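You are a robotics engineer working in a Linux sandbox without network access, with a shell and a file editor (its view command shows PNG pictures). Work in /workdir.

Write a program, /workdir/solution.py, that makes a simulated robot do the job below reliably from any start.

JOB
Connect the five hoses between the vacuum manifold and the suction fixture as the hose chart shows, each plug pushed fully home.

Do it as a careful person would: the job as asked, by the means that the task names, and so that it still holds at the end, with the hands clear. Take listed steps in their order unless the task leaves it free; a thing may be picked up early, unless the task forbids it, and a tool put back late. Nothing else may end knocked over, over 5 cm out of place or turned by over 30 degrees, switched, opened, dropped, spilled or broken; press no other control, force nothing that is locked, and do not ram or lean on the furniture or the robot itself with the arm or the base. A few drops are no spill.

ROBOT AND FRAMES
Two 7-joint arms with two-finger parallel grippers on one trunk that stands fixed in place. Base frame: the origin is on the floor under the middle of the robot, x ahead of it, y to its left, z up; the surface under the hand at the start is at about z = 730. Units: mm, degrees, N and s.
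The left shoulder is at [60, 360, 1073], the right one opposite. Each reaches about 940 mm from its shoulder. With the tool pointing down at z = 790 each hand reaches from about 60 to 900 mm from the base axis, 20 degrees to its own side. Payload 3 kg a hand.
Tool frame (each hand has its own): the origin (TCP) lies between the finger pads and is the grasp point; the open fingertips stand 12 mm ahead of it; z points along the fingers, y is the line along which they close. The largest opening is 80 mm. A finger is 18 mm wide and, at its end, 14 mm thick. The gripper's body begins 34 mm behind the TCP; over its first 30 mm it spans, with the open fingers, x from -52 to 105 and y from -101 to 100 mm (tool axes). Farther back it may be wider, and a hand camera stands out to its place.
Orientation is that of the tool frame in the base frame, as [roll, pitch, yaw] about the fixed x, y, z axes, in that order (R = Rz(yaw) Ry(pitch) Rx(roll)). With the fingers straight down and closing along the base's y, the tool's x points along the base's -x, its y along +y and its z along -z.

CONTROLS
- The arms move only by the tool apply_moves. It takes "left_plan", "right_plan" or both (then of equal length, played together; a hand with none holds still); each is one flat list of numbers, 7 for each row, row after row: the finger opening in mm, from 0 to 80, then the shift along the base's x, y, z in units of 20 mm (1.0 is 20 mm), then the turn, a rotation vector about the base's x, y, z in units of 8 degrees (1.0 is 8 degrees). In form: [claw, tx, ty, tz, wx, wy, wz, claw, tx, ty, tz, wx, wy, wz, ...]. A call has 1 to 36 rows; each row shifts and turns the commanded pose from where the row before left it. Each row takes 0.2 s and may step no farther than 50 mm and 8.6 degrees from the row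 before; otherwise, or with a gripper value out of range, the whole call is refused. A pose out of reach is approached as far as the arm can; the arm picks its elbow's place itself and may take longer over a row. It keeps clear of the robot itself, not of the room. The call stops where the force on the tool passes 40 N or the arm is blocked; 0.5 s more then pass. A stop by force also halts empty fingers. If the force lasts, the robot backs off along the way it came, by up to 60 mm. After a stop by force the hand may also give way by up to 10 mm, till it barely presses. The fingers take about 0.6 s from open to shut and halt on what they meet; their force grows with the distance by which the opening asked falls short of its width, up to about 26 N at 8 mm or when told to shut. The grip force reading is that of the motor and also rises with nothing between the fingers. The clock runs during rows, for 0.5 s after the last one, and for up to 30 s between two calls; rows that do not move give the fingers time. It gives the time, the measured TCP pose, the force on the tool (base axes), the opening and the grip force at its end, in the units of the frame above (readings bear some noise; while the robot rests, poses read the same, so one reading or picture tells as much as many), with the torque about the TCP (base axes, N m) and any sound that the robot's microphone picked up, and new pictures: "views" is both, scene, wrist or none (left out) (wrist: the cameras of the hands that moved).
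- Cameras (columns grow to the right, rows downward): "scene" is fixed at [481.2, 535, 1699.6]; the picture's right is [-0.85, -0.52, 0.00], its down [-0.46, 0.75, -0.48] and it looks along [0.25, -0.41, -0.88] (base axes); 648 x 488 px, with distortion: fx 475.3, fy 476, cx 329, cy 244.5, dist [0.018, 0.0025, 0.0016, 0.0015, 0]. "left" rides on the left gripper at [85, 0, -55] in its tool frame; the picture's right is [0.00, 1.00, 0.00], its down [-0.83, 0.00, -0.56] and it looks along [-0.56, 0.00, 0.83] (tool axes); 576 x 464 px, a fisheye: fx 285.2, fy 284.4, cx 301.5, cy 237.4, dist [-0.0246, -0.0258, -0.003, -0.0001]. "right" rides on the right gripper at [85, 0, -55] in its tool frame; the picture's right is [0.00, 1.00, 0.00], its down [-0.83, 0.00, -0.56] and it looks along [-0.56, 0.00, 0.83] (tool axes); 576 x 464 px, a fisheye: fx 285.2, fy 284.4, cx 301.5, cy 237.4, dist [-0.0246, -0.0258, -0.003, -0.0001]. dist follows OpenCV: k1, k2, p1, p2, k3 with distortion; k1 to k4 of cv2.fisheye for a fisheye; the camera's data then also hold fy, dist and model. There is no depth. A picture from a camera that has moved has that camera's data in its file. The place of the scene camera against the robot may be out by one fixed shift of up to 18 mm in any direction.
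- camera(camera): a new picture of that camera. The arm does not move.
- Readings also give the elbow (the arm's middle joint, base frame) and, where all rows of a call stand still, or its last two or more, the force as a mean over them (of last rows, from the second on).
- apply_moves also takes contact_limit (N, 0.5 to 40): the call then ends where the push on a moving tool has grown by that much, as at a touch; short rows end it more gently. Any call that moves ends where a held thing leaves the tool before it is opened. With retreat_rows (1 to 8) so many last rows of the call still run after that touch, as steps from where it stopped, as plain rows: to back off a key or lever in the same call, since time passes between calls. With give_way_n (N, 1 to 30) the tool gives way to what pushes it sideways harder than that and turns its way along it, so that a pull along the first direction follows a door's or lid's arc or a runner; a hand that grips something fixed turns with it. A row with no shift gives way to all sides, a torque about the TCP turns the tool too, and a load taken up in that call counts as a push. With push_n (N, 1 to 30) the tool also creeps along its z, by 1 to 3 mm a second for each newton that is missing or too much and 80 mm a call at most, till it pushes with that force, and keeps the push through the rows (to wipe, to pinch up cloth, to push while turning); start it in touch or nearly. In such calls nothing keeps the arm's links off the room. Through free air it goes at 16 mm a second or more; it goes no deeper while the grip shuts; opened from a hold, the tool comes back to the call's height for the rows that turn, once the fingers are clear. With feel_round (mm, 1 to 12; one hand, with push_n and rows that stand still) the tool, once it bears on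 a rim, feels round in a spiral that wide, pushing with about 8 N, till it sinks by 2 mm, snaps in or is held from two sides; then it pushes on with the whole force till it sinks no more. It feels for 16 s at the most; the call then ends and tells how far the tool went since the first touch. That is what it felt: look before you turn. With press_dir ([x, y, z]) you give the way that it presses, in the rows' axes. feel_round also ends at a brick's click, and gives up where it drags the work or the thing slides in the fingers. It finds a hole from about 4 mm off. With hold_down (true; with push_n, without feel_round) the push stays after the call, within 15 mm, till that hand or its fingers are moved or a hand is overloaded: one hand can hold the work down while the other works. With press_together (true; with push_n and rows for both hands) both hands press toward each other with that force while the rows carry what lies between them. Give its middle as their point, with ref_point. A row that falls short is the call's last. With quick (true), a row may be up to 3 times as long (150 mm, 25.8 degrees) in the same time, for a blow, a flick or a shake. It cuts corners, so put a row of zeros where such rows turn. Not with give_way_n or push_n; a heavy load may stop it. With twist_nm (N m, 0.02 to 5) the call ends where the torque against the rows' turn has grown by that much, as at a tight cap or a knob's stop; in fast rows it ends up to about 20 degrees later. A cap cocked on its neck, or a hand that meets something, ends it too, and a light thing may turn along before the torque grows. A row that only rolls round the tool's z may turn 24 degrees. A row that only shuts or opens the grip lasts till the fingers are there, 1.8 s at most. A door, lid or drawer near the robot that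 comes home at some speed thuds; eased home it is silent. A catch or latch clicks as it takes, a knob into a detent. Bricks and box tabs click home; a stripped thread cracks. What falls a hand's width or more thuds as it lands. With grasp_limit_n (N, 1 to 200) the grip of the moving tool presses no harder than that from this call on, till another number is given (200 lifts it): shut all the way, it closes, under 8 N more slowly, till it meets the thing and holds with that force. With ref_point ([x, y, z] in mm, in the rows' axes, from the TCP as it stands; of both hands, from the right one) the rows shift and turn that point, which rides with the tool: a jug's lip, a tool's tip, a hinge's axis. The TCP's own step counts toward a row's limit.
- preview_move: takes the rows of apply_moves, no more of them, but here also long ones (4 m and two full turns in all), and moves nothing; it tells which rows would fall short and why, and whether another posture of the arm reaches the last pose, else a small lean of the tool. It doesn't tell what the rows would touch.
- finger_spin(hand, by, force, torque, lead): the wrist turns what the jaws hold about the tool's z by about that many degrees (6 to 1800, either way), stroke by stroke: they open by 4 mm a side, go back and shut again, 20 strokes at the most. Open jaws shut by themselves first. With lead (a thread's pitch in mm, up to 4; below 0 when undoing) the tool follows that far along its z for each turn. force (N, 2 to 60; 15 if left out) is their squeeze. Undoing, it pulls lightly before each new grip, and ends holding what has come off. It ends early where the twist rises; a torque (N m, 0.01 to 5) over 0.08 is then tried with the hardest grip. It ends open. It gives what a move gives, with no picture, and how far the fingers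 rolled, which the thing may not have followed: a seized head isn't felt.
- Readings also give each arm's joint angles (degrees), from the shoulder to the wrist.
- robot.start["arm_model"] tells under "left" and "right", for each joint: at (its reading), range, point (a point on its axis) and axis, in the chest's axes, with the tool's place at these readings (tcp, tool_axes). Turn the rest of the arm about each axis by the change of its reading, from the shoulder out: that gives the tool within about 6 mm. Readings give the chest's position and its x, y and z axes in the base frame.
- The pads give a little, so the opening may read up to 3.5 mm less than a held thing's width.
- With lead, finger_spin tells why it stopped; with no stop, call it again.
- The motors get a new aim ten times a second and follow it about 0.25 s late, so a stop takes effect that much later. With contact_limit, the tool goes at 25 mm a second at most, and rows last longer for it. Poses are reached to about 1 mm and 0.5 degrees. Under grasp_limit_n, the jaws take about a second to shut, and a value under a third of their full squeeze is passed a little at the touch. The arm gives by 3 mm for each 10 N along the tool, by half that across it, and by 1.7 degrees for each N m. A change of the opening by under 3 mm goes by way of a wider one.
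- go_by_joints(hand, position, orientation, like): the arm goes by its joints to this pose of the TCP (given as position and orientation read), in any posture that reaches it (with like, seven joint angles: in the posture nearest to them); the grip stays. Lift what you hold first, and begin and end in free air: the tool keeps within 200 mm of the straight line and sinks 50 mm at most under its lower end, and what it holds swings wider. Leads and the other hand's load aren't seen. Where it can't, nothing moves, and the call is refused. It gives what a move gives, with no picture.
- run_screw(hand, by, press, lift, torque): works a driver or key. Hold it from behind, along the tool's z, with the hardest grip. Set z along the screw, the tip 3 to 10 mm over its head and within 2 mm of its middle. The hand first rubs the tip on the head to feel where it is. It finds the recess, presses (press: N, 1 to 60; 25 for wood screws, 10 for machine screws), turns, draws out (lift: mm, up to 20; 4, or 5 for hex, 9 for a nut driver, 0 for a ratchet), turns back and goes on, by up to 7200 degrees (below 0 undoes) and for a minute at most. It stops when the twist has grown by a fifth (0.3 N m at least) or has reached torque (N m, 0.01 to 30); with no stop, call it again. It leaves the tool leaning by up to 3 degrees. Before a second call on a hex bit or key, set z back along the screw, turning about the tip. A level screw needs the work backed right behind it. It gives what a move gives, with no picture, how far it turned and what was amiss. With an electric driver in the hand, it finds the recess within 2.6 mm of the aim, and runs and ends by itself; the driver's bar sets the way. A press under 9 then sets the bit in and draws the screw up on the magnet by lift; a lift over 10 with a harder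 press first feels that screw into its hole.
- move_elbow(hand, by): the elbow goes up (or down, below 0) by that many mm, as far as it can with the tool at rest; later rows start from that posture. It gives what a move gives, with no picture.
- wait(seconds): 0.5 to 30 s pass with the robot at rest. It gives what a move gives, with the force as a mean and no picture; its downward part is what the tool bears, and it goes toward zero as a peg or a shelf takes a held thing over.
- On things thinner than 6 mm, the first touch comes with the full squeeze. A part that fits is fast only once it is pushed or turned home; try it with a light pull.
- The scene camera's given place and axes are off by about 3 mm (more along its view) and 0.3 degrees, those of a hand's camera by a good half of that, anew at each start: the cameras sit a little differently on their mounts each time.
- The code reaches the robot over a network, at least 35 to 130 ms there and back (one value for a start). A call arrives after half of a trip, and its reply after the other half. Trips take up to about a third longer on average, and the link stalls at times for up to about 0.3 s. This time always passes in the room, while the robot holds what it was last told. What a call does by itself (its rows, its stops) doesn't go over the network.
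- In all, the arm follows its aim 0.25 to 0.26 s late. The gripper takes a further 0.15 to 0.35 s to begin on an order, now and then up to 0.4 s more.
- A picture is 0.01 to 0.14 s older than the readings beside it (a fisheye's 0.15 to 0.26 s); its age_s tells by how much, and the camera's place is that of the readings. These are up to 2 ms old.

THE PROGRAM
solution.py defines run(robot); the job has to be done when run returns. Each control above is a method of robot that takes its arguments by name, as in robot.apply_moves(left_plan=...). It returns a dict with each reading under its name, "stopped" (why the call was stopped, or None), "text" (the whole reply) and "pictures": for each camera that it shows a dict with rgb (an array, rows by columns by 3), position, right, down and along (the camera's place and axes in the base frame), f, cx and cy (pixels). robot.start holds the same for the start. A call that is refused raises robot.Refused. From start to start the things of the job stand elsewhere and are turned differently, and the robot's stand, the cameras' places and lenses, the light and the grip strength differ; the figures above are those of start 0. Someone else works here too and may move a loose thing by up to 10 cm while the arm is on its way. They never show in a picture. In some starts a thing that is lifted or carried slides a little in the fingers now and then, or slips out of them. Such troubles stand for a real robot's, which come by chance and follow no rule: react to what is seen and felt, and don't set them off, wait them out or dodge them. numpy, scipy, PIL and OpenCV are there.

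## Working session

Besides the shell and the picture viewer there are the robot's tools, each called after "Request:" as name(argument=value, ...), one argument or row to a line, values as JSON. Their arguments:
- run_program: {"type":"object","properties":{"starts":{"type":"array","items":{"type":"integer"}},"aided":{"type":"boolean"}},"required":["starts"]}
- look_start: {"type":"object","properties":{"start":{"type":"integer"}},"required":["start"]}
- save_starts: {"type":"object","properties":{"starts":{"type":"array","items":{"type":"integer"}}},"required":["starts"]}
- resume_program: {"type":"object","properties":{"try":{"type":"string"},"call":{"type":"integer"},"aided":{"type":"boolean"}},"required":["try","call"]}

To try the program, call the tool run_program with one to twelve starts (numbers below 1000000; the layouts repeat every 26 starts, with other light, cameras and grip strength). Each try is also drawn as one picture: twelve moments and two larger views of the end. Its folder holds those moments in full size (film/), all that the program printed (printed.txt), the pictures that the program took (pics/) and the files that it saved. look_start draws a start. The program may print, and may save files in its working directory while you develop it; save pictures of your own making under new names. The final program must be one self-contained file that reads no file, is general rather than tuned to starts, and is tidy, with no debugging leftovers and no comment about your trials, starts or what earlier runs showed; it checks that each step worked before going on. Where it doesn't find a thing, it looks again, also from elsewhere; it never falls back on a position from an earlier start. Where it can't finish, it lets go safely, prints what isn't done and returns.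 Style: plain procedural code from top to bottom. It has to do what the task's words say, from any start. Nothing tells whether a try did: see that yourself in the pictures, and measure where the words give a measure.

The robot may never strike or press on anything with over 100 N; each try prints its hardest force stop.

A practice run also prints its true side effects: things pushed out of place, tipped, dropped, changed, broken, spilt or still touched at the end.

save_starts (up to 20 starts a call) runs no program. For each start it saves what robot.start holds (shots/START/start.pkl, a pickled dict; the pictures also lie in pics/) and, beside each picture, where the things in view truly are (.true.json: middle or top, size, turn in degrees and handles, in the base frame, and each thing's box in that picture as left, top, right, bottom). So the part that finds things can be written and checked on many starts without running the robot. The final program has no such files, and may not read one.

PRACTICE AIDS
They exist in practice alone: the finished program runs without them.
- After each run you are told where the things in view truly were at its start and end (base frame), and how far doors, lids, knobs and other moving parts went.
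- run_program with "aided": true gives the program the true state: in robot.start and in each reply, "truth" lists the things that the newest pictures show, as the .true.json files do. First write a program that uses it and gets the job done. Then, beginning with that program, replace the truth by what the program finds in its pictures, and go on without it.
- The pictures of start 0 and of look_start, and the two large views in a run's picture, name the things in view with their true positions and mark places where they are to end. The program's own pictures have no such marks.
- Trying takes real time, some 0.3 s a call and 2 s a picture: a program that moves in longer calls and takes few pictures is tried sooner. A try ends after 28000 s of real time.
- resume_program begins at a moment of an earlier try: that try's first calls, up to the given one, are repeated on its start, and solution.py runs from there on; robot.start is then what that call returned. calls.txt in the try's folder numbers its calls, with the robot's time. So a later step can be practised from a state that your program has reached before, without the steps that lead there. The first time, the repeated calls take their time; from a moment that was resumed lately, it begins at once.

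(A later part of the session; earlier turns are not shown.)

Request:
run_program(
  starts=[200,201,202,203,204,205,206,207,208,209,210,211],
)

```text
start 200: the program ran to its end; ended at 601 s after 337 calls; force stops 0; side effects: none; picture: runs/032_start200/film.png
truly, at the start (base frame, mm): red hose middle [499.0, 39.0, 734.0]; red hose plug middle [503.0, 308.0, 738.0], turned 95.0 degrees; red hose plug middle [495.0, -230.0, 738.0], turned 14.0 degrees; yellow hose middle [576.0, 70.0, 734.0]; yellow hose plug middle [631.0, 332.0, 738.0], turned -6.0 degrees; yellow hose plug middle [475.0, -176.0, 738.0], turned -170.0 degrees; green hose middle [442.0, -51.0, 734.0]; green hose plug middle [437.0, 218.0, 738.0], turned 8.0 degrees; green hose plug middle [447.0, -320.0, 738.0], turned 159.0 degrees; blue hose middle [680.0, 132.0, 734.0]; blue hose plug middle [699.0, 401.0, 738.0], turned 10.0 degrees; blue hose plug middle [662.0, -136.0, 738.0], turned 7.0 degrees; white hose middle [595.0, -46.0, 735.0]; white hose plug middle [524.0, 205.0, 738.0], turned 21.0 degrees; white hose plug middle [571.0, -307.0, 738.0], turned 163.0 degrees
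truly, at the end (base frame, mm): red hose middle [586.0, 82.0, 758.0]; red hose plug middle [696.0, 260.0, 770.0], turned 91.0 degrees; red hose plug middle [696.0, -95.0, 770.0], turned -67.0 degrees; yellow hose middle [568.0, 83.0, 750.0]; yellow hose plug middle [696.0, 215.0, 770.0], turned -87.0 degrees; yellow hose plug middle [696.0, -50.0, 770.0], turned -91.0 degrees; green hose middle [586.0, -9.0, 761.0]; green hose plug middle [696.0, 170.0, 770.0], turned -90.0 degrees; green hose plug middle [696.0, -185.0, 770.0], turned -70.0 degrees; blue hose middle [569.0, -11.0, 751.0]; blue hose plug middle [696.0, 125.0, 770.0], turned 92.0 degrees; blue hose plug middle [696.0, -140.0, 770.0], turned 90.0 degrees; white hose middle [576.0, -75.0, 754.0]; white hose plug middle [696.0, 80.0, 770.0], turned -93.0 degrees; white hose plug middle [696.0, -230.0, 770.0], turned -87.0 degrees

start 201: the program ran to its end; ended at 693 s after 389 calls; force stops 0; side effects: none; picture: runs/032_start201/film.png
truly, at the start (base frame, mm): red hose middle [653.0, 163.0, 735.0]; red hose plug middle [688.0, 430.0, 738.0], turned -10.0 degrees; red hose plug middle [618.0, -102.0, 738.0], turned 169.0 degrees; yellow hose middle [666.0, 180.0, 737.0]; yellow hose plug middle [723.0, 444.0, 738.0], turned -13.0 degrees; yellow hose plug middle [603.0, -81.0, 738.0], turned 167.0 degrees; green hose middle [537.0, -16.0, 734.0]; green hose plug middle [512.0, 252.0, 738.0], turned 10.0 degrees; green hose plug middle [562.0, -283.0, 738.0], turned 175.0 degrees; blue hose middle [628.0, 140.0, 734.0]; blue hose plug middle [577.0, 403.0, 738.0], turned 12.0 degrees; blue hose plug middle [655.0, -126.0, 738.0], turned 146.0 degrees; white hose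 middle [712.0, -67.0, 734.0]; white hose plug middle [723.0, 201.0, 738.0], turned 4.0 degrees; white hose plug middle [700.0, -336.0, 738.0], turned 144.0 degrees
truly, at the end (base frame, mm): red hose middle [636.0, 132.0, 756.0]; red hose plug middle [746.0, 310.0, 770.0], turned -90.0 degrees; red hose plug middle [746.0, -45.0, 770.0], turned -90.0 degrees; yellow hose middle [619.0, 129.0, 750.0]; yellow hose plug middle [746.0, 265.0, 770.0], turned -151.0 degrees; yellow hose plug middle [746.0, 0.0, 770.0], turned -79.0 degrees; green hose middle [636.0, 43.0, 758.0]; green hose plug middle [746.0, 220.0, 770.0], turned -89.0 degrees; green hose plug middle [746.0, -135.0, 770.0], turned 84.0 degrees; blue hose middle [618.0, 44.0, 750.0]; blue hose plug middle [746.0, 175.0, 770.0], turned 86.0 degrees; blue hose plug middle [746.0, -90.0, 770.0], turned 90.0 degrees; white hose middle [625.0, -24.0, 755.0]; white hose plug middle [746.0, 130.0, 770.0], turned -86.0 degrees; white hose plug middle [746.0, -180.0, 770.0], turned 86.0 degrees

start 202: the program ran to its end; ended at 768 s after 433 calls; force stops 0; side effects: none; picture: runs/032_start202/film.png
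truly, at the start (base frame, mm): red hose middle [445.0, 97.0, 734.0]; red hose plug middle [488.0, 362.0, 738.0], turned 167.0 degrees; red hose plug middle [400.0, -169.0, 738.0], turned -3.0 degrees; yellow hose middle [684.0, 120.0, 734.0]; yellow hose plug middle [698.0, 389.0, 738.0], turned 7.0 degrees; yellow hose plug middle [669.0, -148.0, 738.0], turned 62.0 degrees; green hose middle [420.0, 123.0, 736.0]; green hose plug middle [391.0, 390.0, 738.0], turned 4.0 degrees; green hose plug middle [478.0, -138.0, 738.0], turned -160.0 degrees; blue hose middle [643.0, 27.0, 734.0]; blue hose plug middle [645.0, 296.0, 738.0], turned 13.0 degrees; blue hose plug middle [641.0, -242.0, 738.0], turned 11.0 degrees; white hose middle [504.0, 49.0, 735.0]; white hose plug middle [413.0, 301.0, 738.0], turned 21.0 degrees; white hose plug middle [558.0, -213.0, 738.0], turned -171.0 degrees
truly, at the end (base frame, mm): red hose middle [585.0, 82.0, 759.0]; red hose plug middle [696.0, 260.0, 770.0], turned -86.0 degrees; red hose plug middle [696.0, -95.0, 770.0], turned -95.0 degrees; yellow hose middle [569.0, 81.0, 748.0]; yellow hose plug middle [696.0, 215.0, 770.0], turned 61.0 degrees; yellow hose plug middle [696.0, -50.0, 770.0], turned 94.0 degrees; green hose middle [586.0, -8.0, 759.0]; green hose plug middle [696.0, 170.0, 770.0], turned -89.0 degrees; green hose plug middle [696.0, -185.0, 770.0], turned -93.0 degrees; blue hose middle [569.0, -9.0, 751.0]; blue hose plug middle [696.0, 125.0, 770.0], turned 90.0 degrees; blue hose plug middle [696.0, -140.0, 770.0], turned 88.0 degrees; white hose middle [576.0, -75.0, 753.0]; white hose plug middle [696.0, 80.0, 770.0], turned 90.0 degrees; white hose plug middle [696.0, -230.0, 770.0], turned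 90.0 degrees

start 203: the program ran to its end; ended at 772 s after 444 calls; force stops 0; side effects: none; picture: runs/032_start203/film.png
truly, at the start (base frame, mm): red hose middle [606.0, 22.0, 734.0]; red hose plug middle [606.0, 291.0, 738.0], turned 20.0 degrees; red hose plug middle [606.0, -247.0, 738.0], turned 8.0 degrees; yellow hose middle [774.0, 111.0, 734.0]; yellow hose plug middle [768.0, 380.0, 738.0], turned 11.0 degrees; yellow hose plug middle [780.0, -158.0, 738.0], turned 66.0 degrees; green hose middle [484.0, 47.0, 734.0]; green hose plug middle [489.0, 315.0, 738.0], turned 3.0 degrees; green hose plug middle [478.0, -222.0, 738.0], turned 168.0 degrees; blue hose middle [742.0, -1.0, 734.0]; blue hose plug middle [747.0, 268.0, 738.0], turned 13.0 degrees; blue hose plug middle [736.0, -270.0, 738.0], turned 10.0 degrees; white hose middle [663.0, -14.0, 734.0]; white hose plug middle [666.0, 255.0, 738.0], turned 4.0 degrees; white hose plug middle [660.0, -283.0, 738.0], turned 169.0 degrees
truly, at the end (base frame, mm): red hose middle [686.0, 82.0, 756.0]; red hose plug middle [796.0, 260.0, 770.0], turned -90.0 degrees; red hose plug middle [796.0, -95.0, 770.0], turned -93.0 degrees; yellow hose middle [669.0, 83.0, 747.0]; yellow hose plug middle [796.0, 215.0, 770.0], turned -90.0 degrees; yellow hose plug middle [796.0, -50.0, 770.0], turned -91.0 degrees; green hose middle [686.0, -8.0, 759.0]; green hose plug middle [796.0, 170.0, 770.0], turned -94.0 degrees; green hose plug middle [796.0, -185.0, 770.0], turned -99.0 degrees; blue hose middle [668.0, -6.0, 751.0]; blue hose plug middle [796.0, 125.0, 770.0], turned -74.0 degrees; blue hose plug middle [796.0, -140.0, 770.0], turned 91.0 degrees; white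 hose middle [677.0, -75.0, 749.0]; white hose plug middle [796.0, 80.0, 770.0], turned 88.0 degrees; white hose plug middle [796.0, -230.0, 770.0], turned 91.0 degrees

start 204: the program ran to its end; ended at 679 s after 395 calls; force stops 0; side effects: none; picture: runs/032_start204/film.png
truly, at the start (base frame, mm): red hose middle [562.0, 73.0, 734.0]; red hose plug middle [558.0, 342.0, 738.0], turned 23.0 degrees; red hose plug middle [566.0, -196.0, 738.0], turned 12.0 degrees; yellow hose middle [620.0, 69.0, 734.0]; yellow hose plug middle [618.0, 338.0, 738.0], turned 147.0 degrees; yellow hose plug middle [639.0, -199.0, 738.0], turned 18.0 degrees; green hose middle [503.0, -24.0, 734.0]; green hose plug middle [515.0, 245.0, 738.0], turned 2.0 degrees; green hose plug middle [490.0, -293.0, 738.0], turned 167.0 degrees; blue hose middle [721.0, 87.0, 734.0]; blue hose plug middle [733.0, 356.0, 738.0], turned 12.0 degrees; blue hose plug middle [708.0, -181.0, 738.0], turned 9.0 degrees; white hose middle [675.0, -32.0, 734.0]; white hose plug middle [695.0, 236.0, 738.0], turned 10.0 degrees; white hose plug middle [672.0, -301.0, 738.0], turned 47.0 degrees
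truly, at the end (base frame, mm): red hose middle [636.0, 81.0, 757.0]; red hose plug middle [746.0, 260.0, 770.0], turned 72.0 degrees; red hose plug middle [746.0, -95.0, 770.0], turned 90.0 degrees; yellow hose middle [618.0, 83.0, 750.0]; yellow hose plug middle [746.0, 215.0, 770.0], turned -88.0 degrees; yellow hose plug middle [746.0, -50.0, 770.0], turned 93.0 degrees; green hose middle [635.0, -8.0, 762.0]; green hose plug middle [746.0, 170.0, 770.0], turned -91.0 degrees; green hose plug middle [746.0, -185.0, 770.0], turned -86.0 degrees; blue hose middle [618.0, -6.0, 749.0]; blue hose plug middle [746.0, 125.0, 770.0], turned -90.0 degrees; blue hose plug middle [746.0, -140.0, 770.0], turned -90.0 degrees; white hose middle [626.0, -75.0, 756.0]; white hose plug middle [746.0, 80.0, 770.0], turned 91.0 degrees; white hose plug middle [746.0, -230.0, 770.0], turned 89.0 degrees

start 205: the program ran to its end; ended at 892 s after 507 calls; force stops 0; side effects: none; picture: runs/032_start205/film.png
truly, at the start (base frame, mm): red hose middle [453.0, 180.0, 734.0]; red hose plug middle [479.0, 448.0, 738.0], turned 16.0 degrees; red hose plug middle [427.0, -87.0, 738.0], turned 6.0 degrees; yellow hose middle [559.0, 138.0, 734.0]; yellow hose plug middle [516.0, 403.0, 738.0], turned 7.0 degrees; yellow hose plug middle [595.0, -128.0, 738.0], turned 178.0 degrees; green hose middle [388.0, 132.0, 734.0]; green hose plug middle [399.0, 400.0, 738.0], turned 2.0 degrees; green hose plug middle [377.0, -137.0, 738.0], turned 167.0 degrees; blue hose middle [659.0, -11.0, 734.0]; blue hose plug middle [673.0, 257.0, 738.0], turned 11.0 degrees; blue hose plug middle [644.0, -280.0, 738.0], turned 8.0 degrees; white hose middle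 [520.0, 50.0, 736.0]; white hose plug middle [612.0, 293.0, 738.0], turned -38.0 degrees; white hose plug middle [523.0, -213.0, 738.0], turned -166.0 degrees
truly, at the end (base frame, mm): red hose middle [585.0, 131.0, 760.0]; red hose plug middle [696.0, 310.0, 770.0], turned -100.0 degrees; red hose plug middle [696.0, -45.0, 770.0], turned 78.0 degrees; yellow hose middle [569.0, 134.0, 748.0]; yellow hose plug middle [696.0, 265.0, 770.0], turned 89.0 degrees; yellow hose plug middle [696.0, 0.0, 770.0], turned 92.0 degrees; green hose middle [586.0, 41.0, 758.0]; green hose plug middle [696.0, 220.0, 770.0], turned 95.0 degrees; green hose plug middle [696.0, -135.0, 770.0], turned 89.0 degrees; blue hose middle [569.0, 42.0, 750.0]; blue hose plug middle [696.0, 175.0, 770.0], turned 90.0 degrees; blue hose plug middle [696.0, -90.0, 770.0], turned 90.0 degrees; white hose middle [577.0, -24.0, 749.0]; white hose plug middle [696.0, 130.0, 770.0], turned -125.0 degrees; white hose plug middle [696.0, -180.0, 770.0], turned 82.0 degrees

start 206: the program ran to its end; ended at 645 s after 355 calls; force stops 0; side effects: none; picture: runs/032_start206/film.png
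truly, at the start (base frame, mm): red hose middle [525.0, 121.0, 734.0]; red hose plug middle [612.0, 375.0, 738.0], turned 110.0 degrees; red hose plug middle [477.0, -142.0, 738.0], turned 4.0 degrees; yellow hose middle [660.0, 93.0, 734.0]; yellow hose plug middle [643.0, 361.0, 738.0], turned 7.0 degrees; yellow hose plug middle [685.0, -175.0, 738.0], turned 147.0 degrees; green hose middle [566.0, -53.0, 736.0]; green hose plug middle [634.0, 204.0, 738.0], turned -25.0 degrees; green hose plug middle [564.0, -318.0, 738.0], turned -169.0 degrees; blue hose middle [714.0, 105.0, 734.0]; blue hose plug middle [705.0, 374.0, 738.0], turned 16.0 degrees; blue hose plug middle [723.0, -164.0, 738.0], turned 13.0 degrees; white hose middle [579.0, 76.0, 735.0]; white hose plug middle [501.0, 332.0, 738.0], turned 21.0 degrees; white hose plug middle [622.0, -189.0, 738.0], turned -173.0 degrees
truly, at the end (base frame, mm): red hose middle [685.0, 78.0, 755.0]; red hose plug middle [796.0, 260.0, 770.0], turned -87.0 degrees; red hose plug middle [796.0, -95.0, 770.0], turned -87.0 degrees; yellow hose middle [679.0, 67.0, 756.0]; yellow hose plug middle [796.0, 215.0, 770.0], turned -91.0 degrees; yellow hose plug middle [796.0, -51.0, 770.0], turned -87.0 degrees; green hose middle [690.0, -3.0, 751.0]; green hose plug middle [796.0, 170.0, 770.0], turned -89.0 degrees; green hose plug middle [796.0, -185.0, 770.0], turned -91.0 degrees; blue hose middle [670.0, -4.0, 746.0]; blue hose plug middle [796.0, 125.0, 770.0], turned 89.0 degrees; blue hose plug middle [796.0, -140.0, 770.0], turned 90.0 degrees; white hose middle [677.0, -66.0, 751.0]; white hose plug middle [796.0, 80.0, 770.0], turned -89.0 degrees; white hose plug middle [796.0, -230.0, 770.0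], turned -92.0 degrees

start 207: the program ran to its end; ended at 814 s after 467 calls; force stops 0; side effects: none; picture: runs/032_start207/film.png
truly, at the start (base frame, mm): red hose middle [558.0, 129.0, 734.0]; red hose plug middle [611.0, 392.0, 738.0], turned 167.0 degrees; red hose plug middle [516.0, -137.0, 738.0], turned -4.0 degrees; yellow hose middle [721.0, 154.0, 734.0]; yellow hose plug middle [724.0, 420.0, 738.0], turned 180.0 degrees; yellow hose plug middle [649.0, -100.0, 738.0], turned -23.0 degrees; green hose middle [594.0, 168.0, 735.0]; green hose plug middle [507.0, 421.0, 738.0], turned -157.0 degrees; green hose plug middle [628.0, -95.0, 738.0], turned -3.0 degrees; blue hose middle [755.0, 63.0, 735.0]; blue hose plug middle [783.0, 330.0, 738.0], turned -2.0 degrees; blue hose plug middle [695.0, -198.0, 738.0], turned 163.0 degrees; white hose middle [716.0, 75.0, 736.0]; white hose plug middle [634.0, 330.0, 738.0], turned -161.0 degrees; white hose plug middle [774.0, -187.0, 738.0], turned 5.0 degrees
truly, at the end (base frame, mm): red hose middle [685.0, 132.0, 758.0]; red hose plug middle [796.0, 310.0, 770.0], turned -90.0 degrees; red hose plug middle [796.0, -45.0, 770.0], turned -86.0 degrees; yellow hose middle [669.0, 126.0, 747.0]; yellow hose plug middle [796.0, 265.0, 770.0], turned 80.0 degrees; yellow hose plug middle [796.0, 0.0, 770.0], turned 95.0 degrees; green hose middle [686.0, 36.0, 752.0]; green hose plug middle [796.0, 219.0, 770.0], turned 90.0 degrees; green hose plug middle [796.0, -135.0, 770.0], turned 89.0 degrees; blue hose middle [668.0, 41.0, 753.0]; blue hose plug middle [796.0, 175.0, 770.0], turned 90.0 degrees; blue hose plug middle [796.0, -90.0, 770.0], turned 89.0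 degrees; white hose middle [683.0, -7.0, 755.0]; white hose plug middle [796.0, 130.0, 770.0], turned -91.0 degrees; white hose plug middle [796.0, -180.0, 770.0], turned -90.0 degrees

start 208: the program ran to its end; ended at 752 s after 424 calls; force stops 0; side effects: none; picture: runs/032_start208/film.png
truly, at the start (base frame, mm): red hose middle [548.0, 139.0, 735.0]; red hose plug middle [542.0, 408.0, 738.0], turned 2.0 degrees; red hose plug middle [527.0, -127.0, 738.0], turned 169.0 degrees; yellow hose middle [702.0, 111.0, 734.0]; yellow hose plug middle [720.0, 379.0, 738.0], turned -1.0 degrees; yellow hose plug middle [663.0, -155.0, 738.0], turned 166.0 degrees; green hose middle [564.0, 37.0, 736.0]; green hose plug middle [652.0, 287.0, 738.0], turned -32.0 degrees; green hose plug middle [524.0, -227.0, 738.0], turned 171.0 degrees; blue hose middle [746.0, -25.0, 734.0]; blue hose plug middle [737.0, 244.0, 738.0], turned 17.0 degrees; blue hose plug middle [755.0, -294.0, 738.0], turned 14.0 degrees; white hose middle [689.0, -52.0, 735.0]; white hose plug middle [634.0, 211.0, 738.0], turned -169.0 degrees; white hose plug middle [731.0, -317.0, 738.0], turned 8.0 degrees
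truly, at the end (base frame, mm): red hose middle [688.0, 89.0, 761.0]; red hose plug middle [796.0, 260.0, 770.0], turned -91.0 degrees; red hose plug middle [796.0, -95.0, 770.0], turned -90.0 degrees; yellow hose middle [669.0, 84.0, 748.0]; yellow hose plug middle [796.0, 215.0, 770.0], turned 81.0 degrees; yellow hose plug middle [796.0, -50.0, 770.0], turned 95.0 degrees; green hose middle [699.0, -12.0, 759.0]; green hose plug middle [796.0, 170.0, 770.0], turned -89.0 degrees; green hose plug middle [796.0, -185.0, 770.0], turned -91.0 degrees; blue hose middle [669.0, -8.0, 747.0]; blue hose plug middle [796.0, 125.0, 770.0], turned -89.0 degrees; blue hose plug middle [796.0, -140.0, 770.0], turned -92.0 degrees; white hose middle [676.0, -75.0, 752.0]; white hose plug middle [796.0, 80.0, 770.0], turned 81.0 degrees; white hose plug middle [796.0, -230.0, 770.0], turned 78.0 degrees

start 209: the program ran to its end; ended at 824 s after 482 calls; force stops 0; side effects: none; picture: runs/032_start209/film.png
truly, at the start (base frame, mm): red hose middle [623.0, 135.0, 735.0]; red hose plug middle [653.0, 402.0, 738.0], turned -2.0 degrees; red hose plug middle [572.0, -129.0, 738.0], turned 170.0 degrees; yellow hose middle [697.0, -40.0, 734.0]; yellow hose plug middle [708.0, 229.0, 738.0], turned 8.0 degrees; yellow hose plug middle [686.0, -309.0, 738.0], turned 65.0 degrees; green hose middle [522.0, -26.0, 734.0]; green hose plug middle [556.0, 240.0, 738.0], turned -2.0 degrees; green hose plug middle [488.0, -293.0, 738.0], turned 157.0 degrees; blue hose middle [778.0, -68.0, 734.0]; blue hose plug middle [756.0, 200.0, 738.0], turned 19.0 degrees; blue hose plug middle [800.0, -336.0, 738.0], turned 16.0 degrees; white hose middle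 [617.0, 99.0, 734.0]; white hose plug middle [590.0, 365.0, 738.0], turned 3.0 degrees; white hose plug middle [643.0, -168.0, 738.0], turned 6.0 degrees
truly, at the end (base frame, mm): red hose middle [686.0, 82.0, 753.0]; red hose plug middle [796.0, 260.0, 770.0], turned -90.0 degrees; red hose plug middle [796.0, -95.0, 770.0], turned -90.0 degrees; yellow hose middle [669.0, 83.0, 747.0]; yellow hose plug middle [796.0, 215.0, 770.0], turned 87.0 degrees; yellow hose plug middle [796.0, -50.0, 770.0], turned 92.0 degrees; green hose middle [686.0, -9.0, 759.0]; green hose plug middle [796.0, 170.0, 770.0], turned 104.0 degrees; green hose plug middle [796.0, -185.0, 770.0], turned 89.0 degrees; blue hose middle [668.0, -7.0, 750.0]; blue hose plug middle [796.0, 125.0, 770.0], turned 90.0 degrees; blue hose plug middle [796.0, -140.0, 770.0], turned 91.0 degrees; white hose middle [677.0, -74.0, 750.0]; white hose plug middle [796.0, 80.0, 770.0], turned 106.0 degrees; white hose plug middle [796.0, -230.0, 770.0], turned -101.0 degrees

start 210: the program ran to its end; ended at 1145 s after 655 calls; force stops 0; side effects: none; picture: runs/032_start210/film.png
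truly, at the start (base frame, mm): red hose middle [645.0, 231.0, 741.0]; red hose plug middle [455.0, 412.0, 738.0], turned 35.0 degrees; red hose plug middle [885.0, 145.0, 738.0], turned -88.0 degrees; yellow hose middle [731.0, 175.0, 734.0]; yellow hose plug middle [682.0, 439.0, 738.0], turned 32.0 degrees; yellow hose plug middle [737.0, -92.0, 738.0], turned 3.0 degrees; green hose middle [564.0, 51.0, 735.0]; green hose plug middle [676.0, 287.0, 746.0], turned -32.0 degrees; green hose plug middle [545.0, -210.0, 738.0], turned -172.0 degrees; blue hose middle [686.0, 74.0, 734.0]; blue hose plug middle [677.0, 342.0, 738.0], turned 20.0 degrees; blue hose plug middle [710.0, -193.0, 738.0], turned 7.0 degrees; white hose middle [622.0, 158.0, 734.0]; white hose plug middle [625.0, 427.0, 738.0], turned 5.0 degrees; white hose plug middle [617.0, -111.0, 738.0], turned 168.0 degrees
truly, at the end (base frame, mm): red hose middle [639.0, 172.0, 763.0]; red hose plug middle [746.0, 359.0, 770.0], turned -89.0 degrees; red hose plug middle [746.0, 5.0, 770.0], turned -91.0 degrees; yellow hose middle [620.0, 194.0, 753.0]; yellow hose plug middle [746.0, 315.0, 770.0], turned 92.0 degrees; yellow hose plug middle [746.0, 50.0, 770.0], turned 91.0 degrees; green hose middle [642.0, 98.0, 753.0]; green hose plug middle [746.0, 269.0, 770.0], turned 90.0 degrees; green hose plug middle [746.0, -85.0, 770.0], turned 89.0 degrees; blue hose middle [630.0, 127.0, 756.0]; blue hose plug middle [746.0, 225.0, 770.0], turned 92.0 degrees; blue hose plug middle [746.0, -40.0, 770.0], turned -83.0 degrees; white hose middle [628.0, 27.0, 749.0]; white hose plug middle [746.0, 180.0, 770.0], turned 88.0 degrees; white hose plug middle [746.0, -130.0, 770.0], turned -105.0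 degrees

start 211: the program ran to its end; ended at 735 s after 414 calls; force stops 0; side effects: none; picture: runs/032_start211/film.png
truly, at the start (base frame, mm): red hose middle [575.0, 26.0, 737.0]; red hose plug middle [586.0, 290.0, 738.0], turned 6.0 degrees; red hose plug middle [489.0, -225.0, 739.0], turned 156.0 degrees; yellow hose middle [668.0, 90.0, 735.0]; yellow hose plug middle [662.0, 358.0, 738.0], turned -176.0 degrees; yellow hose plug middle [638.0, -176.0, 738.0], turned -24.0 degrees; green hose middle [543.0, 76.0, 734.0]; green hose plug middle [517.0, 342.0, 738.0], turned -2.0 degrees; green hose plug middle [609.0, -184.0, 738.0], turned -167.0 degrees; blue hose middle [717.0, -22.0, 734.0]; blue hose plug middle [722.0, 246.0, 738.0], turned 170.0 degrees; blue hose plug middle [709.0, -291.0, 738.0], turned 0.0 degrees; white hose middle [654.0, -34.0, 734.0]; white hose plug middle [635.0, 235.0, 738.0], turned 14.0 degrees; white hose plug middle [674.0, -302.0, 738.0], turned 157.0 degrees
truly, at the end (base frame, mm): red hose middle [685.0, 83.0, 757.0]; red hose plug middle [796.0, 260.0, 770.0], turned -90.0 degrees; red hose plug middle [796.0, -95.0, 770.0], turned -91.0 degrees; yellow hose middle [669.0, 84.0, 748.0]; yellow hose plug middle [796.0, 215.0, 770.0], turned -88.0 degrees; yellow hose plug middle [796.0, -50.0, 770.0], turned 90.0 degrees; green hose middle [686.0, -7.0, 758.0]; green hose plug middle [796.0, 170.0, 770.0], turned -89.0 degrees; green hose plug middle [796.0, -185.0, 770.0], turned -85.0 degrees; blue hose middle [668.0, -6.0, 749.0]; blue hose plug middle [796.0, 125.0, 770.0], turned -94.0 degrees; blue hose plug middle [796.0, -140.0, 770.0], turned 85.0 degrees; white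 hose middle [675.0, -73.0, 757.0]; white hose plug middle [796.0, 80.0, 770.0], turned -92.0 degrees; white hose plug middle [796.0, -230.0, 770.0], turned 58.0 degrees
```

```bash
cd /workdir; for d in runs/032_*; do echo "$d: $(cat $d/printed.txt | head -5)"; done; ls runs/032_start210 runs/032_start210/film
```

```text
runs/032_start200: 
runs/032_start201: 
runs/032_start202: 
runs/032_start203: 
runs/032_start204: 
runs/032_start205: 
runs/032_start206: 
runs/032_start207: 
runs/032_start208: 
runs/032_start209: 
runs/032_start210: 
runs/032_start211: 
runs/032_start210:
calls.txt
film
film.png
pics
printed.txt
solution.py

runs/032_start210/film:
00_0s.png
01_38s.png
02_76s.png
03_133s.png
04_192s.png
05_275s.png
06_379s.png
07_522s.png
08_696s.png
09_858s.png
10_1012s.png
11_1145s.png
```

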